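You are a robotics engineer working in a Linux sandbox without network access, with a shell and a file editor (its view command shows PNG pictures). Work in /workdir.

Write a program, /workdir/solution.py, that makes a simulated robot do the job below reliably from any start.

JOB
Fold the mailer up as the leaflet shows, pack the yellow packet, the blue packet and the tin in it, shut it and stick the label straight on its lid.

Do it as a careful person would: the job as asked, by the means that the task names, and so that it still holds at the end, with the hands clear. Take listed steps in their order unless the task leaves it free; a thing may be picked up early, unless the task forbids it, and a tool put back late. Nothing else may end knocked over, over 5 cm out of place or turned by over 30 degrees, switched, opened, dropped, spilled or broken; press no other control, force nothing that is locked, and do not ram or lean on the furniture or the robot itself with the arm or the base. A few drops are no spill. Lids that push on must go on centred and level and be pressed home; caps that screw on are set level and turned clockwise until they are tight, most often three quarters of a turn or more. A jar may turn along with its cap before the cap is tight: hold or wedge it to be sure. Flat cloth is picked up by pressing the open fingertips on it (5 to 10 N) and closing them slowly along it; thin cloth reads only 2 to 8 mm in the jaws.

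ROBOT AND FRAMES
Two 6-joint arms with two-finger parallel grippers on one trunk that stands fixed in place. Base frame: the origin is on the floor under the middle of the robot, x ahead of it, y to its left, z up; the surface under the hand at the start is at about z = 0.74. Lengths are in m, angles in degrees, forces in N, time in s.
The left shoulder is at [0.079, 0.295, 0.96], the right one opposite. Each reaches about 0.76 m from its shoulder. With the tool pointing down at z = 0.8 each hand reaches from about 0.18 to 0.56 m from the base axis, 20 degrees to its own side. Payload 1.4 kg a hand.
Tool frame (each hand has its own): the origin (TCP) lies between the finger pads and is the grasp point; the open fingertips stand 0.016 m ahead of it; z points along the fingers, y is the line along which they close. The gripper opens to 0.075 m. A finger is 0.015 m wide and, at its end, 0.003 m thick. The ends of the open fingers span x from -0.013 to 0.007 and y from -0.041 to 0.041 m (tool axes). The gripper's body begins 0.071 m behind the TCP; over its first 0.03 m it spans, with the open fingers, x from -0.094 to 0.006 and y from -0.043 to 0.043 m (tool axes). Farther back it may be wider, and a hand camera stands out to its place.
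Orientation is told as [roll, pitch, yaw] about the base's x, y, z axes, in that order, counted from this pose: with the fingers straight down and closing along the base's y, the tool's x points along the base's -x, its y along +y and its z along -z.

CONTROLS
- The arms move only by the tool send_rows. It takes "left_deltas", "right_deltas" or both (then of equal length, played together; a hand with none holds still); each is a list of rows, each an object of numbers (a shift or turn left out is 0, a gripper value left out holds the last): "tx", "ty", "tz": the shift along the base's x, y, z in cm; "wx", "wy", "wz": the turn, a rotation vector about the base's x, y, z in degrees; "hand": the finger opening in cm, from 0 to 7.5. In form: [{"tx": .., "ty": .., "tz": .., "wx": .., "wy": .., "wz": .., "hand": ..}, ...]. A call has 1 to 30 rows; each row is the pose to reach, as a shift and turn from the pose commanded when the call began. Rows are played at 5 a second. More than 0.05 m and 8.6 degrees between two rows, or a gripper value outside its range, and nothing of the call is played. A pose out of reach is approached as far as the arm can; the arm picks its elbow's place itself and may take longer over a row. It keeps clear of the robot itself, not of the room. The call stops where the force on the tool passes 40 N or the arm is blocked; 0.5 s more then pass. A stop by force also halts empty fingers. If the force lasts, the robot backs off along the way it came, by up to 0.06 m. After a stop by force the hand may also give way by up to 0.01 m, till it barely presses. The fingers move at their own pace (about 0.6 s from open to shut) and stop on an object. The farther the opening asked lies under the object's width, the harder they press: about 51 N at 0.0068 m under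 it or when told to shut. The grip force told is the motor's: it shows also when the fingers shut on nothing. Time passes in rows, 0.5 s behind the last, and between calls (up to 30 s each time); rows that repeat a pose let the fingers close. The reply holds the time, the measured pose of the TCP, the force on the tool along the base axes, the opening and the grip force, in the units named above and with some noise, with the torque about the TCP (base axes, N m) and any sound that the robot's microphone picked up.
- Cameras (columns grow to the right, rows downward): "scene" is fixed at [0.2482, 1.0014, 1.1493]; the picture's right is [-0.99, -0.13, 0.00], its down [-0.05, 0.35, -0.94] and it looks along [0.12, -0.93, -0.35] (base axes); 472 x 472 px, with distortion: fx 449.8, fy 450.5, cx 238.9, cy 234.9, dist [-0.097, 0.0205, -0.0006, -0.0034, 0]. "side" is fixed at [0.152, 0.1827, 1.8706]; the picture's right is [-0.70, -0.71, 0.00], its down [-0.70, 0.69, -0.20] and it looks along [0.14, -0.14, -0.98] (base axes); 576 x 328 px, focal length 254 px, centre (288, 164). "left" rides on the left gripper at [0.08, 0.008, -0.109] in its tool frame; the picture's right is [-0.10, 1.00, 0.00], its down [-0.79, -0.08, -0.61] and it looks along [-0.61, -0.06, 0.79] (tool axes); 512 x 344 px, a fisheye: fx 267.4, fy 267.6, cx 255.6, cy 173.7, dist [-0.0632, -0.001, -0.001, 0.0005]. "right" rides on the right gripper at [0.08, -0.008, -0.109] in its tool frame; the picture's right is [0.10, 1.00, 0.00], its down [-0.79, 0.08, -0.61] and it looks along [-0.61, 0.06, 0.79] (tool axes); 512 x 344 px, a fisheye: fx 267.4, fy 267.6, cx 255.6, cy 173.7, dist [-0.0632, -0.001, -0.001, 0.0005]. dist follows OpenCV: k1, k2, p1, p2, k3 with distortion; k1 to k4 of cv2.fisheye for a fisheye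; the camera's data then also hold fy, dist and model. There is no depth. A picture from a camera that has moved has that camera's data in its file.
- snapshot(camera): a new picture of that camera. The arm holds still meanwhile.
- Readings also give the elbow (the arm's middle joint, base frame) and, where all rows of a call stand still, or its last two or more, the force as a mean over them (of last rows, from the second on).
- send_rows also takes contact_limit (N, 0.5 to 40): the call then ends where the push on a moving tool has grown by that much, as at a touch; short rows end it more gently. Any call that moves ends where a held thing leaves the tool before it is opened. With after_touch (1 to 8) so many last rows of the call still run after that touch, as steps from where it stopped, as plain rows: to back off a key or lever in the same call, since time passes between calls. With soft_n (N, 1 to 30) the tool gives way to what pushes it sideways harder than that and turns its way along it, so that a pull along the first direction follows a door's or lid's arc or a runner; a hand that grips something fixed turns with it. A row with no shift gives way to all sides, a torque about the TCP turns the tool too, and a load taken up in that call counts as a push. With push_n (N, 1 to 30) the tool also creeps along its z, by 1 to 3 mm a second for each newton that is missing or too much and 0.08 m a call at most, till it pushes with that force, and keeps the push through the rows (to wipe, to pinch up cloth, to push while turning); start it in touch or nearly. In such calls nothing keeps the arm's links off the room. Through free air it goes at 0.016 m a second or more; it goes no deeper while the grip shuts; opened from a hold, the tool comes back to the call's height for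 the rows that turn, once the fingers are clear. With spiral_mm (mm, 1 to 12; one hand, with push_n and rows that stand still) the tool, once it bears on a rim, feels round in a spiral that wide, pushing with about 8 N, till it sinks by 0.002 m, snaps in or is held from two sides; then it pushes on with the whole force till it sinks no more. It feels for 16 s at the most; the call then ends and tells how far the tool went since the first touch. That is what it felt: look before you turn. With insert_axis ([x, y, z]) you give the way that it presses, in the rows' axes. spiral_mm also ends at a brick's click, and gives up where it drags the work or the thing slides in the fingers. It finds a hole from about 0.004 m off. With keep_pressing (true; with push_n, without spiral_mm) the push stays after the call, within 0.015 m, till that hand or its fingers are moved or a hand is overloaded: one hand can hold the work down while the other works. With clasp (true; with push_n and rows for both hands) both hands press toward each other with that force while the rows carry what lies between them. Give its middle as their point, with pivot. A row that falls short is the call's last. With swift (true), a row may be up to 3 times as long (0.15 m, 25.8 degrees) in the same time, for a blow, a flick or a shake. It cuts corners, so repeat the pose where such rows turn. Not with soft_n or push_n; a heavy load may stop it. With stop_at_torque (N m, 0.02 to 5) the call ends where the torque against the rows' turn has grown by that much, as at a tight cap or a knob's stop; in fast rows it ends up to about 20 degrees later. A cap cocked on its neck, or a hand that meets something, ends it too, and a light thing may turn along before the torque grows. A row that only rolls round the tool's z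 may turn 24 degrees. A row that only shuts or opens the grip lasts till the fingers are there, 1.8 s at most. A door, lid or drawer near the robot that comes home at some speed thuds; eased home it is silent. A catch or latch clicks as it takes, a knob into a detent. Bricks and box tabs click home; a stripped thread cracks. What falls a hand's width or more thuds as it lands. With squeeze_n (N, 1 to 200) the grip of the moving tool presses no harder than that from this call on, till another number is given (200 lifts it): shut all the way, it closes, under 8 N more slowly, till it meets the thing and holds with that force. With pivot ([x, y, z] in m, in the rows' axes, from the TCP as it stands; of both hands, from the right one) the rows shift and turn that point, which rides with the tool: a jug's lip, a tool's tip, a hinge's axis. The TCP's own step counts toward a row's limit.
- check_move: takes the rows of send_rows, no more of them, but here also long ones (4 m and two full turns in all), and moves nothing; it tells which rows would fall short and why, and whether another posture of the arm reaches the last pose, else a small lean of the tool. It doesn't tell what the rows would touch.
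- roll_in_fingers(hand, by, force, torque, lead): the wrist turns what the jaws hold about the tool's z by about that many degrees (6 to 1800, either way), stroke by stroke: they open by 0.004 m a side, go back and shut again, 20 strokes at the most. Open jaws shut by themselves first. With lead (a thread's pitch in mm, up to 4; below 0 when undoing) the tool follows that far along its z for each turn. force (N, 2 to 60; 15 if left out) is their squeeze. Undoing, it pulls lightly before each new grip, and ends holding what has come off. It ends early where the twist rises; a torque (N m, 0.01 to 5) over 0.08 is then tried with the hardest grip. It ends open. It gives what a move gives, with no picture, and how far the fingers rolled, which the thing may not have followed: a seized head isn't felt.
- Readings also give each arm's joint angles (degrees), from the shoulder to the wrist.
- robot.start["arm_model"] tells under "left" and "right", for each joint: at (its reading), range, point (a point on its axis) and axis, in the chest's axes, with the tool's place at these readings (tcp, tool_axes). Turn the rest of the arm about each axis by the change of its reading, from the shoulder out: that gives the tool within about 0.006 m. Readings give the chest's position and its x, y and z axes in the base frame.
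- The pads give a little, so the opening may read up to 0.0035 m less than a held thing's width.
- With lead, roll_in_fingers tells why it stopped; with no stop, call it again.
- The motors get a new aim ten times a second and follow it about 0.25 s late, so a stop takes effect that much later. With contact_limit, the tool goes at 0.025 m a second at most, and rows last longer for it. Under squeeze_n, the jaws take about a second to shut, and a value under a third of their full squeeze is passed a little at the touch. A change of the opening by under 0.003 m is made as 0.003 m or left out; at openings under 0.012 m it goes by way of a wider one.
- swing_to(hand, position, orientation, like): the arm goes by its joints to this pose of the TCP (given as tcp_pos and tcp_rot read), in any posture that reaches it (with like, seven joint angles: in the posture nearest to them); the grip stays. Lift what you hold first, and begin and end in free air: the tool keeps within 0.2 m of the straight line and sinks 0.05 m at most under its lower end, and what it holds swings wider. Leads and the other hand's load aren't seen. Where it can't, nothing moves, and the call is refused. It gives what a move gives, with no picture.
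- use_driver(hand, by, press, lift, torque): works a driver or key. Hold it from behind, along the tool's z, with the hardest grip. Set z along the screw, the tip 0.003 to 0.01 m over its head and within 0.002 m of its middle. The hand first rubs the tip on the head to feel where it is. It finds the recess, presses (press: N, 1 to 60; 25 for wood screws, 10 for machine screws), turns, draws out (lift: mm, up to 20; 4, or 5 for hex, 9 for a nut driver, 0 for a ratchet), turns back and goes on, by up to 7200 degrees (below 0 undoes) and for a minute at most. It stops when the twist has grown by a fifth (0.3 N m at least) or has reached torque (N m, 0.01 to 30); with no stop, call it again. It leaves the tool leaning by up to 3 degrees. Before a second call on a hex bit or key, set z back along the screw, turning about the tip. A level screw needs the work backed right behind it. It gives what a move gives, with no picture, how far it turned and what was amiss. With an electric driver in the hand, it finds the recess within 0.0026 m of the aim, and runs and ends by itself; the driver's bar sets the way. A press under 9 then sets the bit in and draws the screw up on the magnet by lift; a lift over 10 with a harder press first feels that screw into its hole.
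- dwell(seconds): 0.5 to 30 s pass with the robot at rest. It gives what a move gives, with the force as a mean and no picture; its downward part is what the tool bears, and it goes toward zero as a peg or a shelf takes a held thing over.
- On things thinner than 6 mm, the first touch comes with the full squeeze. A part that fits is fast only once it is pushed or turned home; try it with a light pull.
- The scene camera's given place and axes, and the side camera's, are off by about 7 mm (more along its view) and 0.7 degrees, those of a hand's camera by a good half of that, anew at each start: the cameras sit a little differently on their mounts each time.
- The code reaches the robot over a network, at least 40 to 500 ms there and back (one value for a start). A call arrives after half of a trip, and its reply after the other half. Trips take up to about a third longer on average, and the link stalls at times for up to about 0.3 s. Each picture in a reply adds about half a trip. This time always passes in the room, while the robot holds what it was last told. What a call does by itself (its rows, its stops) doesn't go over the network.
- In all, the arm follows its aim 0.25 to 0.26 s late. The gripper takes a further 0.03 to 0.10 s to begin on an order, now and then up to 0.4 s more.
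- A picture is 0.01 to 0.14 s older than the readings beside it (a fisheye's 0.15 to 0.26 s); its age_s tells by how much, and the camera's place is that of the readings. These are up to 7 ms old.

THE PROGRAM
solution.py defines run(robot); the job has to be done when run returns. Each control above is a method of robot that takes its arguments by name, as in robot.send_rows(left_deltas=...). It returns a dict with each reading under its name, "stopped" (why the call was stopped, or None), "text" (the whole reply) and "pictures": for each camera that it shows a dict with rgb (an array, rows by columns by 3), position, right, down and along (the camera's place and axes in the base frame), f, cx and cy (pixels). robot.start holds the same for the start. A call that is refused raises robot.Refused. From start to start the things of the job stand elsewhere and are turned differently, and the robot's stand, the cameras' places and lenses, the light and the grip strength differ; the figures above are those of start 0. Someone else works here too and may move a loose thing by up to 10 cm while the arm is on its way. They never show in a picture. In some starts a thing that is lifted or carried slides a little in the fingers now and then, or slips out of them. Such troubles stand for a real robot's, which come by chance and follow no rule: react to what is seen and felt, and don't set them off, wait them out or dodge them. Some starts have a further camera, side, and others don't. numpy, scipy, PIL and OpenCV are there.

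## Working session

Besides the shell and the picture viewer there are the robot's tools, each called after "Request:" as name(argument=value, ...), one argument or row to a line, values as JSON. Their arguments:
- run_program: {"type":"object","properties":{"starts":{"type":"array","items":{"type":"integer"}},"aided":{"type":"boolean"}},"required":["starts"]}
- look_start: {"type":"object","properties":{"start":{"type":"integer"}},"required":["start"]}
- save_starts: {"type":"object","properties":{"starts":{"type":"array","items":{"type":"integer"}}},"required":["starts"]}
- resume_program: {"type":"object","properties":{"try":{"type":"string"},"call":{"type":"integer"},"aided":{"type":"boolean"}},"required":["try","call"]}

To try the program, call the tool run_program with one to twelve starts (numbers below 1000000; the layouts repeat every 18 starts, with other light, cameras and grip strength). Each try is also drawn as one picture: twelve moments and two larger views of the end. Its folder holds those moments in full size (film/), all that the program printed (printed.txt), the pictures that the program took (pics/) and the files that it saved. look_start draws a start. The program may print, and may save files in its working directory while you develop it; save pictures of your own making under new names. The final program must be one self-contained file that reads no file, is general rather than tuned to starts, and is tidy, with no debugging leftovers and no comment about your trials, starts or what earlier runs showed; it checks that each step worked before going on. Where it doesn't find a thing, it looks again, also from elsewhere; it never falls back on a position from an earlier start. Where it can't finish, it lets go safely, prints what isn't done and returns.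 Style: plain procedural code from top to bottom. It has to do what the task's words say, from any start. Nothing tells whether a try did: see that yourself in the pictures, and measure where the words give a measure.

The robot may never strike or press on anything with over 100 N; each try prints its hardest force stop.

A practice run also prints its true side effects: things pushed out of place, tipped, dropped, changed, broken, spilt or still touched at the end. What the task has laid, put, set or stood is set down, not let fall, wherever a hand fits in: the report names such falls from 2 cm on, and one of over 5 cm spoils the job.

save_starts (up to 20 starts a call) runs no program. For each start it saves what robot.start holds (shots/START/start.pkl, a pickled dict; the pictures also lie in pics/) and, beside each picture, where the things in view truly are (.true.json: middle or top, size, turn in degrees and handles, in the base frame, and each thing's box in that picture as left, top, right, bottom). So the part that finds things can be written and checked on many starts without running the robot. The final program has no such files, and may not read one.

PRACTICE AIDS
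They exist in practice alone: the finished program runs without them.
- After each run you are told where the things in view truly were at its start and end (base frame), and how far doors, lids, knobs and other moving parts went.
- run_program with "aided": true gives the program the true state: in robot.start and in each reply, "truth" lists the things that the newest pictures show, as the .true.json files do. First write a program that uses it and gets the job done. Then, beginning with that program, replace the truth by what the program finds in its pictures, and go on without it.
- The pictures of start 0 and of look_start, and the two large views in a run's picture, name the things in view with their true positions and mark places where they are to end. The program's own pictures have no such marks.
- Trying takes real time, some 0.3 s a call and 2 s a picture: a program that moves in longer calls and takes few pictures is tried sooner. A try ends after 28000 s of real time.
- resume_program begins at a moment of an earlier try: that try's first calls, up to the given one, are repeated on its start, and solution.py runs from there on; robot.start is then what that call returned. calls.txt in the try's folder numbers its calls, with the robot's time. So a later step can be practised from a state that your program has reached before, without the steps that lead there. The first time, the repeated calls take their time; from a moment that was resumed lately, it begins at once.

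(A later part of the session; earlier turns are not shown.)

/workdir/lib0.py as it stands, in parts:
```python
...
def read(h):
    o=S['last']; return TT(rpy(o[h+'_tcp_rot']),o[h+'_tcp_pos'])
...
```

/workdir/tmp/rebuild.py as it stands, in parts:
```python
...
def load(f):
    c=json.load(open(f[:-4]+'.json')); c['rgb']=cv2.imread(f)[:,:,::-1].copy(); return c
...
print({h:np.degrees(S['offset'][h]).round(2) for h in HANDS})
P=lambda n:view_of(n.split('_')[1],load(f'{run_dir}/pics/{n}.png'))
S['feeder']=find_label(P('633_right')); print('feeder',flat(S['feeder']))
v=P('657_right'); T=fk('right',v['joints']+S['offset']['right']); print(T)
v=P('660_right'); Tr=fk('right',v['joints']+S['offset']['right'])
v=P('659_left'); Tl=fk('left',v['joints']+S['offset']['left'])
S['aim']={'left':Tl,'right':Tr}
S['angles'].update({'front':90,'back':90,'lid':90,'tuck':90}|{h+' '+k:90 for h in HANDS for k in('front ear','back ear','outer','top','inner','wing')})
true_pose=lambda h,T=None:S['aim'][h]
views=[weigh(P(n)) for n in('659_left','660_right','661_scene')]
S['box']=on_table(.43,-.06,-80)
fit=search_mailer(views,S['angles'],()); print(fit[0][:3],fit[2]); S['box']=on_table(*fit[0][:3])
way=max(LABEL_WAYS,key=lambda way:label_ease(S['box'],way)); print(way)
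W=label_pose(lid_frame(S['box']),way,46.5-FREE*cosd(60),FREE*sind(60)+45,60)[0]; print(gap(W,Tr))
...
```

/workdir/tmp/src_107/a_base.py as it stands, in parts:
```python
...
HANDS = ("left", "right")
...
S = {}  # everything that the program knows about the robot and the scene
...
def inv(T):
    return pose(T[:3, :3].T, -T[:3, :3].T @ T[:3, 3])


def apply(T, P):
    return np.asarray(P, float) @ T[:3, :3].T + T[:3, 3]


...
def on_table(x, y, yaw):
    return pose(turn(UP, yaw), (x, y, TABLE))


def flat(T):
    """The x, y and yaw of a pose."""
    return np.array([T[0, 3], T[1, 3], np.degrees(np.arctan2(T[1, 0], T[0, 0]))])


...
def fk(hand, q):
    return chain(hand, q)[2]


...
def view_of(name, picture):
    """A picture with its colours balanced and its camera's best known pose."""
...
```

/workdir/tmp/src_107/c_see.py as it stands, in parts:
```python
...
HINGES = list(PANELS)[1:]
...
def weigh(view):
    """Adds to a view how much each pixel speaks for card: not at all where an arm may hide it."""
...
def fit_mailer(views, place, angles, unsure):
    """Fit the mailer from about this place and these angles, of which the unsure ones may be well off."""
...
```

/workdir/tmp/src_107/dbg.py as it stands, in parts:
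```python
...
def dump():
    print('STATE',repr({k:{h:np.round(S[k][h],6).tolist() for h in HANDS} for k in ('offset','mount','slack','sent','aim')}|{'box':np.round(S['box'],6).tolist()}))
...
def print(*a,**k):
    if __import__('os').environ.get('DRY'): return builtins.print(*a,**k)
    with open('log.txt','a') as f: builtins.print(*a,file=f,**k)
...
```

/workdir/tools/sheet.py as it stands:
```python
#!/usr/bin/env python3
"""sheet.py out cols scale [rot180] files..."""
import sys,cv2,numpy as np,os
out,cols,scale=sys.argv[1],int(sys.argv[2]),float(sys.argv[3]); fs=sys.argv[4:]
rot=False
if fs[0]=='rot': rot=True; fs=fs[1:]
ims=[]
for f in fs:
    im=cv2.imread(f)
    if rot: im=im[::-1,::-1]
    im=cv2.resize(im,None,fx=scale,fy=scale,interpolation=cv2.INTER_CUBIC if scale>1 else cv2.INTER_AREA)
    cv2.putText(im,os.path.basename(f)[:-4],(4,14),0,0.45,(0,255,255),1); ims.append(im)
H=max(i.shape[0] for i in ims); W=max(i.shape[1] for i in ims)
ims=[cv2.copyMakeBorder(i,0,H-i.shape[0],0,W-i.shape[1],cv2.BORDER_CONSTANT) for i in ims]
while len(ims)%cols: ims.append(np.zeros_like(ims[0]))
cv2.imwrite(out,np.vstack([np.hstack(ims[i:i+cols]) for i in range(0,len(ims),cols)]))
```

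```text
truly, at the start (base frame, m): mailer middle [0.408, -0.07, 0.741], turned -80.0 degrees; packet middle [0.383, 0.315, 0.748], turned 112.0 degrees; mailer inside top [0.412, -0.07, 0.743], turned -80.0 degrees; packet middle [0.492, 0.282, 0.748], turned -97.0 degrees; tin middle [0.547, 0.143, 0.748], turned -142.0 degrees; label middle [0.513, -0.341, 0.815], turned -91.0 degrees; mailer front wall middle [0.319, -0.086, 0.741], turned to -0.0 degrees (shut 90.0, open 0.0); mailer right front ear middle [0.339, -0.195, 0.741], turned to -0.0 degrees (shut 90.0, open 0.0); mailer left front ear middle [0.301, 0.024, 0.741], turned to -0.0 degrees (shut 90.0, open 0.0); mailer right outer wall middle [0.43, -0.196, 0.741], turned to -0.0 degrees (shut 90.0, open 0.0); mailer right wall top middle [0.437, -0.235, 0.741], turned to 0.0 degrees (shut 90.0, open 0.0); mailer left outer wall middle [0.386, 0.055, 0.741], turned to -0.0 degrees (shut 90.0, open 0.0); mailer back wall middle [0.498, -0.055, 0.741], turned to -0.0 degrees (shut 90.0, open 0.0); mailer right back ear middle [0.515, -0.165, 0.741], turned to 0.0 degrees (shut 90.0, open 0.0); mailer right inner wall middle [0.443, -0.274, 0.741], turned to 0.0 degrees (shut 90.0, open 0.0); mailer left wall top middle [0.38, 0.095, 0.741], turned to 0.0 degrees (shut 90.0, open 0.0)
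truly, at the end (base frame, m): mailer middle [0.448, -0.068, 0.741], turned -83.0 degrees; packet middle [0.442, -0.064, 0.751], turned 99.0 degrees; mailer inside top [0.452, -0.068, 0.743], turned -83.0 degrees; packet middle [0.437, -0.063, 0.767], turned 98.0 degrees; tin middle [0.44, -0.062, 0.783], turned 100.0 degrees; label middle [0.452, -0.084, 0.814], turned -83.0 degrees; label feeder middle [0.551, -0.342, 0.777], turned -91.0 degrees; mailer right wall top middle [0.458, -0.156, 0.815], turned to 88.4 degrees (shut 90.0, open 0.0); mailer right front ear middle [0.428, -0.159, 0.777], turned to 89.5 degrees (shut 90.0, open 0.0); mailer right outer wall middle [0.458, -0.159, 0.778], turned to 89.6 degrees (shut 90.0, open 0.0); mailer right inner wall middle [0.458, -0.152, 0.779], turned to 91.0 degrees (shut 90.0, open 0.0); mailer right lid wing middle [0.459, -0.144, 0.785], turned to 97.7 degrees (shut 90.0, open 0.0); mailer front wall middle [0.394, -0.075, 0.778], turned to 89.3 degrees (shut 90.0, open 0.0); mailer tuck flap middle [0.397, -0.074, 0.777], turned to 88.2 degrees (shut 90.0, open 0.0); mailer lid middle [0.448, -0.068, 0.812], turned to 91.5 degrees (shut 90.0, open 0.0)
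truly, parts that move: mailer front wall turns from 90 (shut) to 0 (open) degrees: -0 at the start, -0 to 141.3 on the way, 89.3 at the end; mailer right front ear turns from 90 (shut) to 0 (open) degrees: -0 at the start, -11.9 to 166 on the way, 89.5 at the end; mailer left front ear turns from 90 (shut) to 0 (open) degrees: -0 at the start, -11.9 to 166 on the way, 89.5 at the end; mailer right outer wall turns from 90 (shut) to 0 (open) degrees: -0 at the start, -0.2 to 90.4 on the way, 89.6 at the end; mailer right wall top turns from 90 (shut) to 0 (open) degrees: 0 at the start, 0 to 91.9 on the way, 88.4 at the end; mailer left outer wall turns from 90 (shut) to 0 (open) degrees: -0 at the start, -0.2 to 90.4 on the way, 89.6 at the end; mailer back wall turns from 90 (shut) to 0 (open) degrees: -0 at the start, -0 to 141.1 on the way, 91 at the end; mailer right back ear turns from 90 (shut) to 0 (open) degrees: 0 at the start, -10.1 to 163 on the way, 89.5 at the end
The mailer is folded, packed, shut and labelled.

start 367: the program ran to its end; ended at 1241 s after 646 calls; force stops 0; side effects: none; picture: runs/107_start367/film.png
truly, at the start (base frame, m): mailer middle [0.32, 0.102, 0.741], turned -121.0 degrees; packet middle [0.284, 0.443, 0.748], turned 44.0 degrees; mailer inside top [0.324, 0.1, 0.743], turned -121.0 degrees; packet middle [0.414, 0.453, 0.748], turned -63.0 degrees; tin middle [0.598, 0.262, 0.748], turned -149.0 degrees; label middle [0.261, -0.335, 0.815], turned -97.0 degrees; mailer right outer wall middle [0.255, -0.007, 0.741], turned to -0.0 degrees (shut 90.0, open 0.0); mailer right wall top middle [0.234, -0.042, 0.741], turned to 0.0 degrees (shut 90.0, open 0.0); mailer right back ear middle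 [0.339, -0.039, 0.741], turned to 0.0 degrees (shut 90.0, open 0.0); mailer right inner wall middle [0.214, -0.075, 0.741], turned to 0.0 degrees (shut 90.0, open 0.0); mailer right front ear middle [0.187, 0.052, 0.741], turned to -0.0 degrees (shut 90.0, open 0.0); mailer left front ear middle [0.301, 0.243, 0.741], turned to -0.0 degrees (shut 90.0, open 0.0); mailer back wall middle [0.398, 0.055, 0.741], turned to -0.0 degrees (shut 90.0, open 0.0); mailer right lid wing middle [0.419, -0.081, 0.741], turned to 0.0 degrees (shut 90.0, open 0.0); mailer front wall middle [0.243, 0.148, 0.741], turned to -0.0 degrees (shut 90.0, open 0.0); mailer left outer wall middle [0.386, 0.211, 0.741], turned to -0.0 degrees (shut 90.0, open 0.0)
truly, at the end (base frame, m): mailer middle [0.438, -0.049, 0.741], turned -82.0 degrees; packet middle [0.43, -0.052, 0.751], turned -79.0 degrees; mailer inside top [0.442, -0.049, 0.743], turned -82.0 degrees; tin middle [0.428, -0.05, 0.783], turned 99.0 degrees; label middle [0.441, -0.063, 0.814], turned -82.0 degrees; label feeder middle [0.298, -0.34, 0.777], turned -97.0 degrees; mailer right wall top middle [0.451, -0.136, 0.815], turned to 89.1 degrees (shut 90.0, open 0.0); mailer right front ear middle [0.421, -0.141, 0.777], turned to 89.5 degrees (shut 90.0, open 0.0); mailer right outer wall middle [0.451, -0.14, 0.778], turned to 89.6 degrees (shut 90.0, open 0.0); mailer right inner wall middle [0.45, -0.132, 0.779], turned to 90.4 degrees (shut 90.0, open 0.0); mailer right lid wing middle [0.451, -0.125, 0.785], turned to 96.6 degrees (shut 90.0, open 0.0); mailer front wall middle [0.384, -0.057, 0.778], turned to 89.3 degrees (shut 90.0, open 0.0); mailer tuck flap middle [0.387, -0.057, 0.777], turned to 88.2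 degrees (shut 90.0, open 0.0); mailer lid middle [0.438, -0.049, 0.812], turned to 91.5 degrees (shut 90.0, open 0.0); mailer left wall top middle [0.426, 0.037, 0.815], turned to 89.3 degrees (shut 90.0, open 0.0)
truly, parts that move: mailer right outer wall turns from 90 (shut) to 0 (open) degrees: -0 at the start, -0.2 to 90.4 on the way, 89.6 at the end; mailer right wall top turns from 90 (shut) to 0 (open) degrees: 0 at the start, 0 to 93.1 on the way, 89.1 at the end; mailer right back ear turns from 90 (shut) to 0 (open) degrees: 0 at the start, -9.3 to 166.5 on the way, 89.5 at the end; mailer right inner wall turns from 90 (shut) to 0 (open) degrees: 0 at the start, 0 to 106.8 on the way, 90.4 at the end; mailer right front ear turns from 90 (shut) to 0 (open) degrees: -0 at the start, -12.9 to 166.3 on the way, 89.5 at the end; mailer left front ear turns from 90 (shut) to 0 (open) degrees: -0 at the start, -12.9 to 166.1 on the way, 89.5 at the end; mailer back wall turns from 90 (shut) to 0 (open) degrees: -0 at the start, -0.1 to 140.7 on the way, 91 at the end; mailer right lid wing turns from 90 (shut) to 0 (open) degrees: 0 at the start, 0 to 168.5 on the way, 96.6 at the end
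The mailer is folded, packed, shut and labelled.

start 368: the program ran to its end; ended at 1207 s after 632 calls; force stops 0; side effects: none; picture: runs/107_start368/film.png
truly, at the start (base frame, m): mailer middle [0.429, 0.017, 0.741], turned -66.0 degrees; packet middle [0.655, 0.414, 0.748], turned -53.0 degrees; mailer inside top [0.433, 0.019, 0.743], turned -66.0 degrees; packet middle [0.39, 0.353, 0.748], turned 107.0 degrees; tin middle [0.636, 0.297, 0.748], turned -7.0 degrees; label middle [0.315, -0.349, 0.815], turned -78.0 degrees; label feeder middle [0.352, -0.341, 0.777], turned -78.0 degrees; mailer right front ear middle [0.392, -0.121, 0.741], turned to -0.0 degrees (shut 90.0, open 0.0); mailer right inner wall middle [0.512, -0.172, 0.741], turned to 0.0 degrees (shut 90.0, open 0.0); mailer right wall top middle [0.496, -0.136, 0.741], turned to 0.0 degrees (shut 90.0, open 0.0); mailer right outer wall middle [0.48, -0.1, 0.741], turned to -0.0 degrees (shut 90.0, open 0.0); mailer left inner wall middle [0.346, 0.206, 0.741], turned to 0.0 degrees (shut 90.0, open 0.0); mailer front wall middle [0.347, -0.019, 0.741], turned to -0.0 degrees (shut 90.0, open 0.0)
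truly, at the end (base frame, m): mailer middle [0.452, -0.045, 0.741], turned -73.0 degrees; packet middle [0.447, -0.043, 0.751], turned -72.0 degrees; mailer inside top [0.456, -0.044, 0.743], turned -73.0 degrees; packet middle [0.446, -0.047, 0.767], turned -72.0 degrees; tin middle [0.445, -0.046, 0.783], turned -72.0 degrees; label middle [0.457, -0.057, 0.814], turned -73.0 degrees; label feeder middle [0.352, -0.341, 0.777], turned -78.0 degrees; mailer right wall top middle [0.478, -0.129, 0.815], turned to 89.2 degrees (shut 90.0, open 0.0); mailer right front ear middle [0.449, -0.138, 0.777], turned to 89.5 degrees (shut 90.0, open 0.0); mailer right outer wall middle [0.479, -0.132, 0.778], turned to 89.6 degrees (shut 90.0, open 0.0); mailer right inner wall middle [0.477, -0.126, 0.779], turned to 90.2 degrees (shut 90.0, open 0.0); mailer right lid wing middle [0.476, -0.117, 0.785], turned to 98.7 degrees (shut 90.0, open 0.0); mailer right back ear middle [0.506, -0.12, 0.776], turned to 89.5 degrees (shut 90.0, open 0.0); mailer front wall middle [0.4, -0.062, 0.778], turned to 89.3 degrees (shut 90.0, open 0.0); mailer tuck flap middle [0.403, -0.061, 0.777], turned to 88.2 degrees (shut 90.0, open 0.0); mailer lid middle [0.452, -0.045, 0.812], turned to 91.5 degrees (shut 90.0, open 0.0)
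truly, parts that move: mailer right front ear turns from 90 (shut) to 0 (open) degrees: -0 at the start, -9.6 to 166.1 on the way, 89.5 at the end; mailer right inner wall turns from 90 (shut) to 0 (open) degrees: 0 at the start, 0 to 104.6 on the way, 90.2 at the end; mailer right wall top turns from 90 (shut) to 0 (open) degrees: 0 at the start, 0 to 91 on the way, 89.2 at the end; mailer right outer wall turns from 90 (shut) to 0 (open) degrees: -0 at the start, -0.1 to 90.4 on the way, 89.6 at the end; mailer left inner wall turns from 90 (shut) to 0 (open) degrees: 0 at the start, 0 to 110.1 on the way, 90.2 at the end; mailer front wall turns from 90 (shut) to 0 (open) degrees: -0 at the start, -0 to 140.7 on the way, 89.3 at the end; mailer left wall top turns from 90 (shut) to 0 (open) degrees: 0 at the start, 0 to 99.1 on the way, 89.2 at the end; mailer left outer wall turns from 90 (shut) to 0 (open) degrees: -0 at the start, -0.1 to 90.4 on the way, 89.6 at the end
The mailer is folded, packed, shut and labelled.

start 369: the program ran to its end; ended at 1083 s after 669 calls; force stops 0; side effects: none; picture: runs/107_start369/film.png
truly, at the start (base frame, m): mailer middle [0.433, 0.127, 0.741], turned 149.0 degrees; packet middle [0.364, 0.468, 0.748], turned 77.0 degrees; mailer inside top [0.431, 0.124, 0.743], turned 149.0 degrees; packet middle [0.577, 0.328, 0.748], turned 157.0 degrees; tin middle [0.524, 0.553, 0.748], turned 32.0 degrees; label middle [0.372, -0.199, 0.815], turned -118.0 degrees; label feeder middle [0.406, -0.217, 0.777], turned -118.0 degrees; mailer right inner wall middle [0.256, 0.233, 0.741], turned to -0.0 degrees (shut 90.0, open 0.0); mailer right wall top middle [0.289, 0.213, 0.741], turned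 to -0.0 degrees (shut 90.0, open 0.0); mailer right outer wall middle [0.324, 0.193, 0.741], turned to -0.0 degrees (shut 90.0, open 0.0); mailer right front ear middle [0.383, 0.261, 0.741], turned to -0.0 degrees (shut 90.0, open 0.0); mailer right back ear middle [0.292, 0.108, 0.741], turned to -0.0 degrees (shut 90.0, open 0.0); mailer tuck flap middle [0.297, -0.1, 0.741], turned to -0.0 degrees (shut 90.0, open 0.0); mailer front wall middle [0.479, 0.204, 0.741], turned to -0.0 degrees (shut 90.0, open 0.0); mailer left lid wing middle [0.432, -0.081, 0.741], turned to 0.0 degrees (shut 90.0, open 0.0); mailer right lid wing middle [0.25, 0.029, 0.741], turned to -0.0 degrees (shut 90.0, open 0.0)
truly, at the end (base frame, m): mailer middle [0.429, -0.002, 0.741], turned -84.0 degrees; packet middle [0.425, 0.002, 0.751], turned -85.0 degrees; mailer inside top [0.433, -0.001, 0.743], turned -84.0 degrees; packet middle [0.42, 0.002, 0.767], turned 95.0 degrees; tin middle [0.425, 0.003, 0.783], turned -85.0 degrees; label middle [0.43, -0.016, 0.814], turned -85.0 degrees; label feeder middle [0.406, -0.217, 0.777], turned -118.0 degrees; mailer left wall top middle [0.42, 0.085, 0.815], turned to 88.8 degrees (shut 90.0, open 0.0); mailer left front ear middle [0.39, 0.082, 0.777], turned to 89.5 degrees (shut 90.0, open 0.0); mailer left outer wall middle [0.42, 0.089, 0.778], turned to 89.6 degrees (shut 90.0, open 0.0); mailer right wall top middle [0.438, -0.089, 0.815], turned to 88.7 degrees (shut 90.0, open 0.0); mailer left inner wall middle [0.42, 0.082, 0.779], turned to 90.7 degrees (shut 90.0, open 0.0); mailer left lid wing middle [0.423, 0.074, 0.785], turned to 96.9 degrees (shut 90.0, open 0.0); mailer right front ear middle [0.408, -0.092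, 0.777], turned to 89.5 degrees (shut 90.0, open 0.0); mailer left back ear middle [0.449, 0.088, 0.776], turned to 89.5 degrees (shut 90.0, open 0.0); mailer right outer wall middle [0.438, -0.092, 0.778], turned to 89.6 degrees (shut 90.0, open 0.0)
truly, parts that move: mailer right inner wall turns from 90 (shut) to 0 (open) degrees: -0 at the start, -0 to 109.7 on the way, 90.7 at the end; mailer right wall top turns from 90 (shut) to 0 (open) degrees: -0 at the start, -0 to 93.3 on the way, 88.7 at the end; mailer right outer wall turns from 90 (shut) to 0 (open) degrees: -0 at the start, -0.1 to 90.4 on the way, 89.6 at the end; mailer right front ear turns from 90 (shut) to 0 (open) degrees: -0 at the start, -10.1 to 165.5 on the way, 89.5 at the end; mailer right back ear turns from 90 (shut) to 0 (open) degrees: -0 at the start, -8.5 to 161.7 on the way, 89.5 at the end; mailer tuck flap turns from 90 (shut) to 0 (open) degrees: -0 at the start, -0.1 to 138.5 on the way, 88.2 at the end; mailer front wall turns from 90 (shut) to 0 (open) degrees: -0 at the start, -0 to 141.2 on the way, 89.3 at the end; mailer left lid wing turns from 90 (shut) to 0 (open) degrees: 0 at the start, -0.5 to 169.4 on the way, 96.9 at the end
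The mailer is folded, packed, shut and labelled.

start 370: the program ran to its end; ended at 1011 s after 609 calls; force stops 0; side effects: none; picture: runs/107_start370/film.png
truly, at the start (base frame, m): mailer middle [0.318, 0.043, 0.741], turned -89.0 degrees; packet middle [0.545, 0.334, 0.748], turned -162.0 degrees; mailer inside top [0.322, 0.043, 0.743], turned -89.0 degrees; packet middle [0.43, 0.455, 0.748], turned -149.0 degrees; tin middle [0.568, 0.236, 0.748], turned 177.0 degrees; label middle [0.268, -0.288, 0.815], turned -102.0 degrees; mailer front wall middle [0.228, 0.041, 0.741], turned to -0.0 degrees (shut 90.0, open 0.0); mailer right front ear middle [0.23, -0.07, 0.741], turned to -0.0 degrees (shut 90.0, open 0.0); mailer right outer wall middle [0.32, -0.085, 0.741], turned to -0.0 degrees (shut 90.0, open 0.0); mailer right wall top middle [0.32, -0.125, 0.741], turned to 0.0 degrees (shut 90.0, open 0.0); mailer back wall middle [0.408, 0.044, 0.741], turned to -0.0 degrees (shut 90.0, open 0.0); mailer right back ear middle [0.409, -0.067, 0.741], turned to 0.0 degrees (shut 90.0, open 0.0); mailer right inner wall middle [0.321, -0.164, 0.741], turned to 0.0 degrees (shut 90.0, open 0.0); mailer left front ear middle [0.227, 0.153, 0.741], turned to -0.0 degrees (shut 90.0, open 0.0); mailer left outer wall middle [0.316, 0.17, 0.741], turned to -0.0 degrees (shut 90.0, open 0.0); mailer left back ear middle [0.405, 0.156, 0.741], turned to 0.0 degrees (shut 90.0, open 0.0)
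truly, at the end (base frame, m): mailer middle [0.424, -0.075, 0.741], turned -85.0 degrees; packet middle [0.422, -0.071, 0.751], turned 95.0 degrees; mailer inside top [0.428, -0.074, 0.743], turned -85.0 degrees; packet middle [0.422, -0.071, 0.767], turned 95.0 degrees; tin middle [0.422, -0.07, 0.783], turned 95.0 degrees; label middle [0.425, -0.09, 0.814], turned -85.0 degrees; label feeder middle [0.305, -0.296, 0.777], turned -102.0 degrees; mailer right wall top middle [0.432, -0.162, 0.815], turned to 89.7 degrees (shut 90.0, open 0.0); mailer right front ear middle [0.402, -0.165, 0.777], turned to 89.5 degrees (shut 90.0, open 0.0); mailer right outer wall middle [0.432, -0.165, 0.778], turned to 89.6 degrees (shut 90.0, open 0.0); mailer right inner wall middle [0.431, -0.158, 0.779], turned to 89.8 degrees (shut 90.0, open 0.0); mailer right lid wing middle [0.433, -0.152, 0.785], turned to 93.3 degrees (shut 90.0, open 0.0); mailer right back ear middle [0.461, -0.159, 0.776], turned to 89.5 degrees (shut 90.0, open 0.0); mailer front wall middle [0.369, -0.08, 0.778], turned to 89.3 degrees (shut 90.0, open 0.0); mailer tuck flap middle [0.372, -0.079, 0.777], turned to 88.2 degrees (shut 90.0, open 0.0); mailer lid middle [0.424, -0.075, 0.812], turned to 91.5 degrees (shut 90.0, open 0.0)
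truly, parts that move: mailer front wall turns from 90 (shut) to 0 (open) degrees: -0 at the start, -0 to 142.2 on the way, 89.3 at the end; mailer right front ear turns from 90 (shut) to 0 (open) degrees: -0 at the start, -14.5 to 166.1 on the way, 89.5 at the end; mailer right outer wall turns from 90 (shut) to 0 (open) degrees: -0 at the start, -0.2 to 90.4 on the way, 89.6 at the end; mailer right wall top turns from 90 (shut) to 0 (open) degrees: 0 at the start, 0 to 97.9 on the way, 89.7 at the end; mailer back wall turns from 90 (shut) to 0 (open) degrees: -0 at the start, -0 to 140.7 on the way, 91 at the end; mailer right back ear turns from 90 (shut) to 0 (open) degrees: 0 at the start, -9.2 to 167.5 on the way, 89.5 at the end; mailer right inner wall turns from 90 (shut) to 0 (open) degrees: 0 at the start, 0 to 110.3 on the way, 89.8 at the end; mailer left front ear turns from 90 (shut) to 0 (open) degrees: -0 at the start, -14.5 to 165.9 on the way, 89.5 at the end
The mailer is folded, packed, shut and labelled.

start 371: the program ran to its end; ended at 1219 s after 666 calls; force stops 1, the hardest at 40 N; side effects: none; picture: runs/107_start371/film.png
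truly, at the start (base frame, m): mailer middle [0.533, -0.013, 0.741], turned 61.0 degrees; packet middle [0.494, 0.351, 0.748], turned 68.0 degrees; mailer inside top [0.53, -0.011, 0.743], turned 61.0 degrees; packet middle [0.715, 0.333, 0.748], turned 73.0 degrees; tin middle [0.676, 0.488, 0.748], turned 86.0 degrees; label middle [0.467, -0.322, 0.815], turned -115.0 degrees; label feeder middle [0.502, -0.338, 0.777], turned -115.0 degrees; mailer left inner wall middle [0.433, -0.193, 0.741], turned to 0.0 degrees (shut 90.0, open 0.0); mailer left wall top middle [0.452, -0.159, 0.741], turned to 0.0 degrees (shut 90.0, open 0.0); mailer left outer wall middle [0.471, -0.124, 0.741], turned to -0.0 degrees (shut 90.0, open 0.0); mailer left back ear middle [0.401, -0.067, 0.741], turned to 0.0 degrees (shut 90.0, open 0.0); mailer left front ear middle [0.557, -0.153, 0.741], turned to -0.0 degrees (shut 90.0, open 0.0)
truly, at the end (base frame, m): mailer middle [0.438, -0.066, 0.741], turned -83.0 degrees; packet middle [0.436, -0.063, 0.751], turned -81.0 degrees; mailer inside top [0.442, -0.065, 0.743], turned -83.0 degrees; packet middle [0.437, -0.067, 0.767], turned -82.0 degrees; tin middle [0.435, -0.063, 0.783], turned -81.0 degrees; label middle [0.437, -0.078, 0.814], turned -83.0 degrees; label feeder middle [0.502, -0.338, 0.777], turned -115.0 degrees; mailer right wall top middle [0.449, -0.153, 0.815], turned to 89.3 degrees (shut 90.0, open 0.0); mailer right front ear middle [0.419, -0.156, 0.777], turned to 89.5 degrees (shut 90.0, open 0.0); mailer right outer wall middle [0.45, -0.156, 0.778], turned to 89.6 degrees (shut 90.0, open 0.0); mailer right inner wall middle [0.449, -0.149, 0.779], turned to 90.1 degrees (shut 90.0, open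 0.0); mailer right lid wing middle [0.45, -0.142, 0.785], turned to 95.3 degrees (shut 90.0, open 0.0); mailer right back ear middle [0.478, -0.149, 0.776], turned to 89.5 degrees (shut 90.0, open 0.0); mailer front wall middle [0.384, -0.072, 0.778], turned to 89.3 degrees (shut 90.0, open 0.0); mailer tuck flap middle [0.387, -0.072, 0.777], turned to 88.2 degrees (shut 90.0, open 0.0); mailer lid middle [0.438, -0.066, 0.812], turned to 91.5 degrees (shut 90.0, open 0.0)
truly, parts that move: mailer left inner wall turns from 90 (shut) to 0 (open) degrees: 0 at the start, 0 to 106.3 on the way, 90.8 at the end; mailer left wall top turns from 90 (shut) to 0 (open) degrees: 0 at the start, 0 to 98.9 on the way, 88.6 at the end; mailer left outer wall turns from 90 (shut) to 0 (open) degrees: -0 at the start, -0.4 to 90.4 on the way, 89.6 at the end; mailer left back ear turns from 90 (shut) to 0 (open) degrees: 0 at the start, -7.4 to 165.4 on the way, 89.5 at the end; mailer left front ear turns from 90 (shut) to 0 (open) degrees: -0 at the start, -12 to 165.9 on the way, 89.5 at the end; mailer right lid wing turns from 90 (shut) to 0 (open) degrees: 0 at the start, 0 to 166.3 on the way, 95.3 at the end; mailer tuck flap turns from 90 (shut) to 0 (open) degrees: -0 at the start, -0 to 138.4 on the way, 88.2 at the end; mailer lid turns from 90 (shut) to 0 (open) degrees: -0 at the start, -50.6 to 91.5 on the way, 91.5 at the end
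The mailer is folded, packed, shut and labelled.
```

```bash
cd /workdir; sed -n 160,462p src/d_fold.py; ls runs/107_start362/pics/*.png | xargs -n1 basename | tail -50 | tr '\n' ' '; tail -110 runs/107_start362/calls.txt | awk '{printf "%s:%s:%s ",$1,$2,substr($4,1,2)}'
```

```text
    checkpoint("front")  #DBG
    repeat(raise_back, "the back wall could not be raised")
    overfold_back()


def holds_card(hand):
    return 1.2 < width(hand) < 4.5


def hold_front(hand):
    """Take the front wall by its faces, leaning away from the other side."""
    x, tilt = (-42, 28) if hand == "left" else (34, 45)
    use_tip(hand)
    for _ in range(3):
        grasp = at((x, on_panel("front", 0, -106)[1], 52), lean(90 + 90 * SIDE[hand], tilt), (0, 0, 0))
        above = shifted(backed(grasp, 20), UP * 0.06)
        travel(hand, above, 45, rest=0)
        go(hand, grasp, step=0.02)
        go(hand, grasp, 0, squeeze_n=200)
        sh(hand, "grasp")  #DBG
        if holds_card(hand):
            S["aim"][hand] = true_pose(hand)
            return
        go(hand, [(grasp, np.zeros(3), 45), above])
        find_mailer("front")
    raise Failed("the front wall could not be grasped")


def hold_lid(hand):
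    """Take the lid by its upper corner and stand the back wall upright."""
    sg = SIDE[hand]

    def grasp(y, angle, back=0):
        R = turn((1, 0, 0), angle - 90) @ (lean(0, 30, 180) if hand == "left" else lean(180, 48))
        return at(np.array([62 * sg, y, 158]) - R[:, 2] * back, R)

    use_tip(hand)
    for _ in range(3):
        y = on_panel("lid", 0, 215)[1]
        travel(hand, grasp(y, 90, 80), OPEN, rest=0)
        go(hand, grasp(y, 88), step=0.02)
        go(hand, [(grasp(y, 88), np.zeros(3), 0)], squeeze_n=200)
        sh(hand, "lid")  #DBG
        if holds_card(hand):
            go(hand, [(grasp(y, 88), -7 * UP), (grasp(55, 91), -7 * UP)], step=0.01)
            expect({"back": 90, "lid": 0})
            return stand_back_wall(hand)
        let_go(hand, OPEN, 80)
        find_mailer("back", "lid")
    raise Failed("the lid could not be grasped")


def shift_lid(holder, back):
    """Lead the held lid so many mm backward."""
    hold = S["aim"][holder]
    go(holder, [(hold, -7 * UP), (shifted(hold, pushing(0, back / 1000, 0)), -7 * UP)], step=0.01)
    locate()


def stand_back_wall(holder):
    """The hand that holds the lid keeps the back wall upright wherever the mailer has slid."""
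    for _ in range(3):
        lean_back = tip_place(holder)[1] - 55
        print("#DBG lean", lean_back)
        if abs(lean_back) < 3.5:
            return
        shift_lid(holder, -lean_back)


def hold_side(hand):
    """Take a finished side wall between the jaws and weigh the mailer down."""
    T = at((87.5 * SIDE[hand], 5, 45), astride(hand, 0, 35))
    go(hand, T, 30)
    go(hand, T, 0)
    go(hand, (T, -4 * UP))
    sh(hand, "side")  #DBG
    if not 6.5 < width(hand) < 11:
        raise Failed(f"the {hand} wall is not as it should be")


def let_go(hand, opening, distance):
    go(hand, S["aim"][hand], opening)
    draw_back(hand, distance)


def carry(hand, places, load=2):
    """Lead the held mailer through the given poses."""
    grasp = inv(S["box"]) @ S["aim"][hand]
    path, before = [], S["box"]
    for place in places:
        shares = np.linspace(0, 1, int(gap(before, place)[1] / 15) + 2)[1:]
        path += [(between(before, place, s) @ grasp, -load * UP) for s in shares]
        before = place
    S["box"] = before
    go(hand, path, step=0.02, twist=5)


# For an ear at -20, 50, 100 and 150 degrees: the tool's heading, tilt and roll, and the fingertip's height.
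EAR_PUSH = {-1: ((-34, -26, -20, -10), (38, 47, 53, 54), (85, 92, 104, 110), (22, 28, 32, 34)),
            1: ((-6, -50, -56, -66), (65, 64, 55, 56), (82, 82, 45, 10), (40, 45, 49, 49))}


def fold_ear(hand, end):
    """Turn an ear in, and on against its wall, so that it springs back no farther than square."""
    sg = SIDE[hand]
    use_tip(hand)

    def place(angle, push=0):
        heading, tilt, roll, z = (np.interp(angle, (-20, 50, 100, 150), row) for row in EAR_PUSH[end])
        along = np.array([sg * cosd(angle), -end * sind(angle), 0])
        across = np.array([sg * sind(angle), end * cosd(angle), 0])
        point = np.array([87.3 * sg, 54 * end, z]) + 35 * along + 5 * across
        return at(point, lean(90 + sg * (90 + heading), tilt, roll * sg)), pushing(*(-push * across))

    start = place(-28)[0]
    travel(hand, shifted(start, pushing(0.055 * sg, 0, 0.04)), 0, rest=0)
    go(hand, [shifted(start, pushing(0.03 * sg, 0, 0)), start], step=0.02, rest=0)
    grasp = inv(true_pose(OTHER[hand])) @ S["box"]
    for angles, push, rest in (((0, 25, 50, 75), 1.5, 2), ((100, 130), 1.5, 2), ((150,), 1.5, 2), ((157,), 2, 12)):
        go(hand, [place(a, push) for a in angles], step=0.012, rest=rest)
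        S["box"] = on_table(*flat(true_pose(OTHER[hand]) @ grasp)) if end < 0 else S["box"]
        sh(hand, "ear")  #DBG
    folded_in = is_resisted(hand)
    go(hand, [place(a) for a in (130, 100, 75)], step=0.012, rest=0)
    go(hand, shifted(place(75)[0], pushing(0.07 * sg, 0, 0.015)), rest=0)
    sh(hand, "ears")  #DBG
    S["angles"][f"{hand} {'front' if end < 0 else 'back'} ear"] = 92
    return folded_in


PALM = (6, 0, -66)


def astride(hand, tilt, back=0):
    """The jaws across the hand's own side wall, tilted toward the mailer's middle and toward its back."""
    return turn((1, 0, 0), back) @ lean(90 + 90 * SIDE[hand], tilt, 90 * SIDE[hand])


def palm_press(hand, R, squeeze, presses):
    """Bear on the side wall's top with the palm, with these forces at these openings of the jaws."""
    locate()
    T = at((tip_place(hand)[0], -39, 79), R, PALM)
    go(hand, T, squeeze_n=squeeze, step=0.003)
    s2(hand, "eased")  #DBG
    for load, opening in presses:
        go(hand, (T, pushing(-0.16 * load * SIDE[hand], 0.08 * load, -load)), opening, rest=4)
        s2(hand, "press %d" % load)  #DBG
    go(hand, T, 24, squeeze_n=200)
    s2(hand, "off")  #DBG


def seat_tabs(hand):
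    """Pinch the inner wall's foot over its slots, then press the wall home with the palm while the jaws let go."""
    sg, clicks = SIDE[hand], S["clicks"]
    use_tip(hand, PALM)
    for tilt, squeeze, needed in ((0, 5, 2), (3, 8, 2), (0, 12, 1), (3, 4, 1), (6, 8, 1)):
        R = turn((0, 1, 0), -tilt * sg) @ astride(hand, 0, 40)
        above = at((87.5 * sg, -40, 86), R, PALM)
        go(hand, above, 30, step=0.012, squeeze_n=200)
        go(hand, (above, -2 * UP), 0, rest=6)
        s2(hand, "pinched")  #DBG
        palm_press(hand, R, squeeze, ((10, 0), (18, 0), (18, 20), (23, 20)))
        if S["clicks"] >= clicks + needed:
            S["angles"].update(front=88, back=89)
            locate()
            print("#DBG palm", tip_place(hand))
            if tip_place(hand)[1] < -46:  # the mailer has slid, and the palm bore on its front wall
                palm_press(hand, R, 200, ((15, 24), (23, 24)))
            return use_tip(hand)
    raise Failed(f"the {hand} wall's tabs did not go home")


def keep_lid(holder):
    """Take the lid again if it has got away."""
    if not holds_card(holder):
        let_go(holder, OPEN, 70)
        stand_by(holder)
        find_mailer("back", "lid")
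        hold_lid(holder)


def lift_flap(hand):
    """Tip the mailer with the other hand, so that this one's fingertips get under the side flap."""
    keep_lid(OTHER[hand])
    sg, holder, level, R, y = SIDE[hand], OTHER[hand], S["box"], astride(hand, 50), -24
    edge, angle = (137.5, 15) if hand == "right" else (90.7, 18)
    pivot = pose(p=(-edge * sg / 1000, 0, 0))
    use_tip(hand)
    travel(hand, at((sg * 260, y, 85), R), 0, rest=0)
    carry(holder, [level @ pivot @ pose(turn((0, 1, 0), -angle * sg)) @ inv(pivot)], 4)
    sh(holder, "tilted")  #DBG
    tilted, S["box"] = S["box"], level
    go(hand, [at((sg * 240, y, 66), R), at((sg * 205, y, 66), R)], step=0.02)
    S["box"] = tilted
    carry(holder, [level], 7)
    sh(hand, "under")  #DBG
    expect({f"{hand} outer": 27})
    return S["angles"][f"{hand} outer"] > 9


def raise_flap(hand):
    """Stand the side flap up. Its edge passes close by the lid's wing, so the lid is drawn back if the two meet."""
    hinge, out, R = (SIDE[hand] * 90.7, -24, 1.4), (SIDE[hand], 0), astride(hand, 50)
    go(hand, arc(hinge, out, 126, [35, 50, 65], R, push=1) + arc(hinge, out, 124, [80], astride(hand, 45, 10), push=1),
       step=0.02)
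    sh(hand, "rising")  #DBG
    if gap(S["aim"][hand], true_pose(hand))[0] > 0.014:
        go(hand, arc(hinge, out, 126, [65, 50, 35], R), step=0.02)
        locate()
        shift_lid(OTHER[hand], 6)
        return False
    go(hand, arc(hinge, out, 124, [94], astride(hand, 45, 10), push=1), step=0.02)
    sh(hand, "raised")  #DBG
    return True


# Angle turned, the tool's tilt to the middle and to the back, its opening, and the fingertip's radius and Y.
ROLL = ((12, 42, 12, 75, 55, -24), (35, 32, 15, 75, 57, -24), (60, 22, 18, 75, 57, -24), (90, 8, 22, 75, 56, -22),
        (115, 2, 28, 68, 54, -13), (140, 0, 35, 48, 52, 0), (160, 0, 40, 30, 50, 12))


def roll_wall(hand):
    """Roll the upright side flap's end over the ears with the inner finger."""
    sg = SIDE[hand]
    for angle, tilt, back, opening, radius, y in ROLL:
        point = (sg * (86 - radius * sind(angle) - 3 * (angle > 100)), y, 77 + radius * cosd(angle))
        T, angle = at(point, astride(hand, tilt, back), (0, sg * opening / 2, 16)), min(angle, 90)
        go(hand, (T, pushing(-2 * sg * cosd(angle), 0, -2 * sind(angle)), opening), step=0.012, twist=5, rest=0)
    sh(hand, "rolled")  #DBG
    S["angles"].update({f"{hand} {name}": 90 for name in ("outer", "top", "inner", "front ear", "back ear")})
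    locate()


def bring(hand, places):
    """Lead the mailer by its front wall through these places, turning it clockwise; the hand keeps its hold."""
    hold_front(hand)
    carry(hand, [on_table(*place) for place in places[:-1] if place[2] < flat(S["box"])[2]] + [on_table(*places[-1])])
    sh(hand, "carried")  #DBG
    if holds_card(hand):
        go(hand, (S["aim"][hand], -6 * UP))
        return True
    let_go(hand, 45, 70)
    find_mailer("front", "back")
    return False


def face_robot():
    """Reach over the lid, take the mailer by its front wall and turn that wall toward the robot."""
    let_up("right", 80)
    travel("right", parked("right"))
    go("left", [at((10, 165, 300), lean(-45, 55, -35)), at((-30, -50, 320), lean(-45, 55, -40)),
                at((-50, -60, 150), lean(0, 28))])
    find_mailer("front", "back")
    x, y = S["work"]
    places = [(max(x, 0.39), y - 0.02, -22), (max(x, 0.405), y, -52), (0.41, 0.16, -82)]
    repeat(bring, "the mailer could not be turned round", "left", places)
    stand_by("right")


def stand_by(hand):
    """Beside the mailer, with the camera on it."""
    go(hand, at((-170, -20, 210), lean(10, 25, -40)) if hand == "left" else at((150, -30, 190), lean(170, 45)))


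def fold_side(hand):
    """Ears in, outer wall up, inner wall over and home. The other hand begins at the front wall and ends clear."""
    holder = OTHER[hand]
    locate("front", "back")
    repeat(fold_ear, f"the {hand} front ear could not be folded", hand, -1)
    let_go(holder, 45, 70)
    stand_by(holder)
    find_mailer("front", "back")
    hold_lid(holder)
    repeat(fold_ear, f"the {hand} back ear could not be folded", hand, 1)
    locate()
    checkpoint(hand[0] + "ears")  #DBG
    repeat(lift_flap, f"the {hand} side flap could not be lifted", hand)
    keep_lid(holder)
    stand_back_wall(holder)
    repeat(raise_flap, f"the {hand} side flap could not be raised", hand)
    roll_wall(hand)
    checkpoint(hand[0] + "rolled")  #DBG
    seat_tabs(hand)
    let_go(holder, 45, 70)
    stand_by(holder)


PACKING = (0.41, 0.085, -84)


def fold_sides():
    """Both side walls; the left hand ends holding its own."""
    fold_side("right")
    let_go("right", 30, 85)
    stand_by("right")
    find_mailer("lid")
    checkpoint("rside")  #DBG
    repeat(bring, "the mailer could not be moved over", "right", [(0.42, 0.116, -88)])
    fold_side("left")
    locate("lid")
    hold_side("left")
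    carry("left", [on_table(*PACKING)])
    locate("lid")
281_right.png 282_scene.png 287_left.png 288_right.png 289_scene.png 291_left.png 292_right.png 293_scene.png 295_left.png 296_right.png 297_scene.png 306_left.png 307_right.png 308_scene.png 313_left.png 314_right.png 315_scene.png 325_left.png 326_right.png 327_scene.png 330_left.png 331_right.png 332_scene.png 339_left.png 340_right.png 341_scene.png 348_left.png 349_right.png 350_scene.png 356_left.png 357_right.png 358_scene.png 370_left.png 371_right.png 372_scene.png 377_left.png 378_right.png 379_scene.png 388_left.png 389_right.png 390_scene.png 395_left.png 396_right.png 397_scene.png 402_left.png 403_right.png 404_scene.png 409_left.png 410_right.png 411_scene.png 274:556.1:sn 275:561.3:se 276:563.3:se 277:565.4:se 278:567.4:se 279:567.8:sn 280:568.3:sn 281:568.8:sn 282:572.0:se 283:573.6:se 284:576.5:se 285:577.9:se 286:579.4:se 287:580.8:se 288:582.1:se 289:583.5:se 290:585.4:se 291:585.7:sn 292:586.2:sn 293:586.7:sn 294:589.2:se 295:591.4:se 296:591.8:sn 297:592.3:sn 298:592.8:sn 299:595.4:se 300:597.8:se 301:600.1:se 302:602.1:se 303:604.2:se 304:607.0:se 305:607.4:sn 306:607.9:sn 307:608.4:sn 308:610.8:se 309:612.2:se 310:617.2:se 311:618.7:se 312:620.4:se 313:624.0:se 314:624.3:sn 315:624.9:sn 316:625.3:sn 317:627.9:se 318:630.0:se 319:631.6:se 320:633.5:se 321:635.1:se 322:635.5:sn 323:636.0:sn 324:636.5:sn 325:640.1:se 326:642.0:se 327:644.8:se 328:646.9:se 329:648.3:se 330:651.7:se 331:653.8:se 332:655.3:se 333:656.9:se 334:658.4:se 335:660.4:se 336:660.7:sn 337:661.2:sn 338:661.7:sn 339:665.0:se 340:667.1:se 341:670.9:se 342:673.0:se 343:673.3:sn 344:673.8:sn 345:674.3:sn 346:678.3:se 347:680.1:se 348:683.6:se 349:686.0:se 350:687.7:se 351:691.2:se 352:693.8:se 353:695.3:se 354:695.7:sn 355:696.2:sn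 356:696.7:sn 357:702.8:se 358:704.8:se 359:706.9:se 360:708.9:se 361:709.3:sn 362:709.8:sn 363:710.2:sn 364:712.7:se 365:714.8:se 366:716.8:se 367:718.9:se 368:719.2:sn 369:719.7:sn 370:720.2:sn 371:722.6:se 372:724.6:se 373:726.7:se 374:728.8:se 375:729.1:sn 376:729.6:sn 377:730.1:sn 378:732.5:se 379:734.2:se 380:738.0:se 381:739.9:se 382:741.6:se 383:747.6:se 
```

View /workdir/runs/107_start362/film.png

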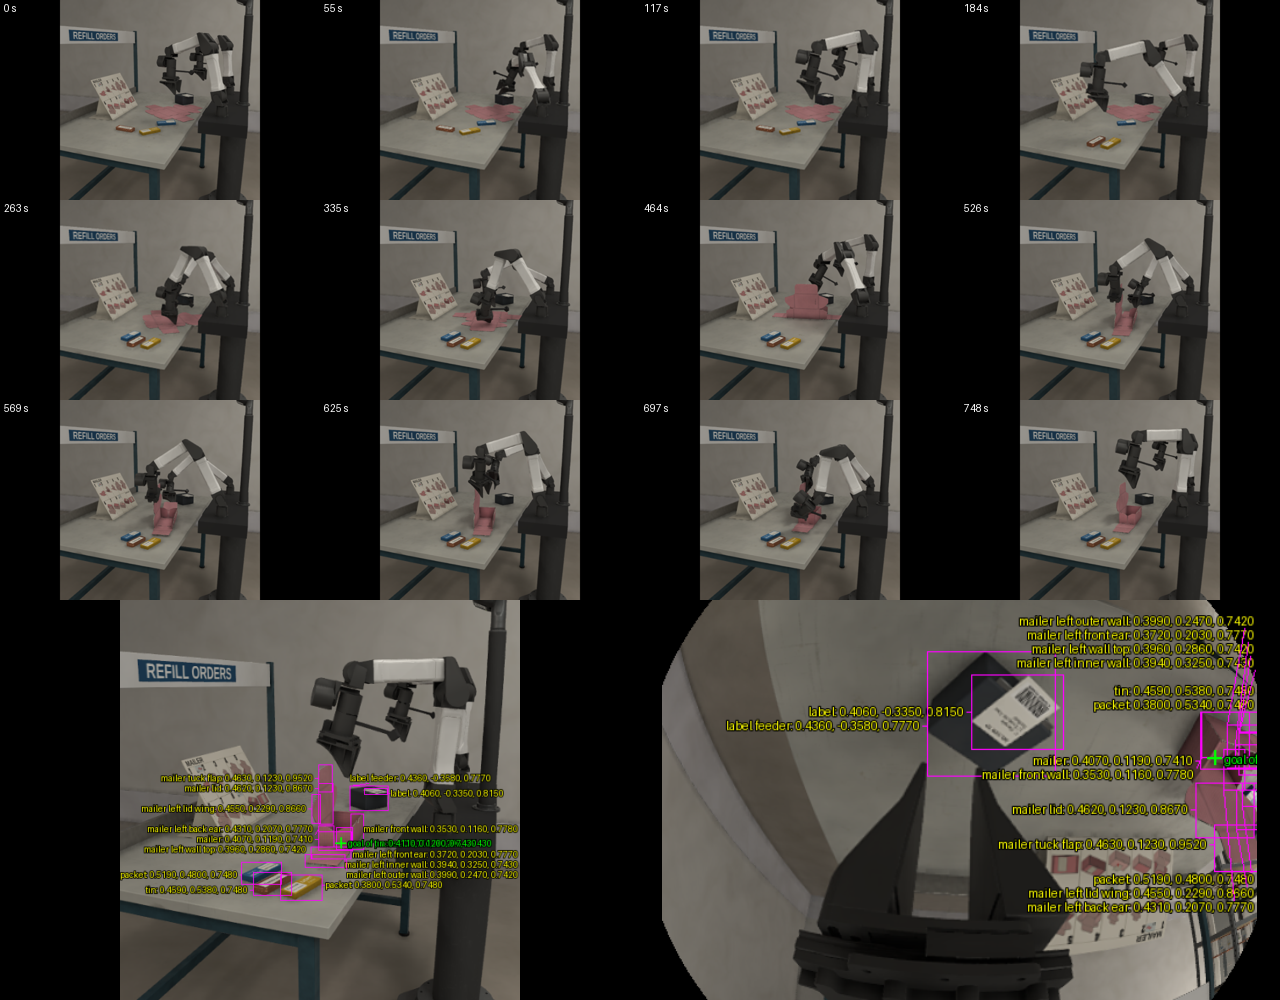

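```bash
cd /workdir; python3 tools/sheet.py tmp/a.png 3 1 runs/107_start362/pics/{377_left,378_right,379_scene,388_left,389_right,390_scene,395_left,396_right,397_scene,409_left,410_right,411_scene}.png; python3 - <<'E'
import re
s=open('tmp/rebuild.py').read()
s=s[:s.index("P=lambda")]+'''P=lambda n:view_of(n.split('_')[1],load(f'{run_dir}/pics/{n}.png'))
true_pose=lambda h,T=None:S['aim'][h]
np.set_printoptions(precision=1,suppress=True,linewidth=200)
S['angles'].update({'front':90,'back':90}|{'right '+k:90 for k in('front ear','back ear','outer','top','inner')}|{'left front ear':92,'left back ear':92})
S['box']=on_table(.41,.118,-87)
for n in(356,370,377,388,395,402,409):
    names=('%d_left'%n,'%d_right'%(n+1),'%d_scene'%(n+2))
    S['aim']={h:fk(h,P(m)['joints']+S['offset'][h]) for h,m in zip(HANDS,names)}
    fit=fit_mailer([weigh(P(m)) for m in names],flat(S['box']),S['angles'],('left outer','lid')); S['box']=on_table(*fit[0][:3])
    print(n,fit[0][:3]*[1000,1000,1],'share %.2f'%fit[2],'outer %.0f lid %.0f'%(fit[0][3+HINGES.index('left outer')],fit[0][3+HINGES.index('lid')]),[apply(inv(S['box'])@S['aim'][h],(0,0,.016))*1000 for h in HANDS])
st={k:v for k,v in S.items() if k not in('robot','reply')}; pickle.dump(st,open('/workdir/tmp/s362.pkl','wb'))
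'''
open('tmp/rb3.py','w').write(s)
E
python3 tmp/rb3.py runs/107_start362
```

```text
{'left': array([ 1.15,  0.02, -0.21, -1.  ,  1.16, -3.56]), 'right': array([-1.6 ,  0.22,  0.11,  0.69, -0.64,  2.33])}
356 [415.3 119.7 -87.8] share 0.76 outer -1 lid -0 [array([-208.3,  -26.5,  208.6]), array([ 27.8, -52.7,  39.8])]
370 [416.5 117.6 -87.7] share 0.67 outer -1 lid 2 [array([-175.5,  -20.8,   46.5]), array([145.7, -30.4, 190.9])]
377 [416.7 118.4 -87.9] share 0.78 outer -1 lid 2 [array([-174.9,  -21.6,   46.5]), array([ 64.1,  54.4, 156.9])]
388 [418.5 119.2 -88. ] share 0.79 outer -1 lid 0 [array([-171.9,   20. ,   60.4]), array([ 65.1,  52.1, 156.9])]
395 [410.  111.9 -87.3] share 0.61 outer -2 lid 4 [array([-210.3,  -13.1,   64. ]), array([ 61.9,  56.1, 150.3])]
402 [410.5 113.5 -87.1] share 0.61 outer -3 lid 0 [array([-203.1,  -22.7,   65.2]), array([ 62.6,  55.5, 150.4])]
409 [411.4 112.1 -86.9] share 0.62 outer -3 lid 0 [array([-205.3,  -24.6,   64.8]), array([ 62.6,  55.6, 150.6])]
```

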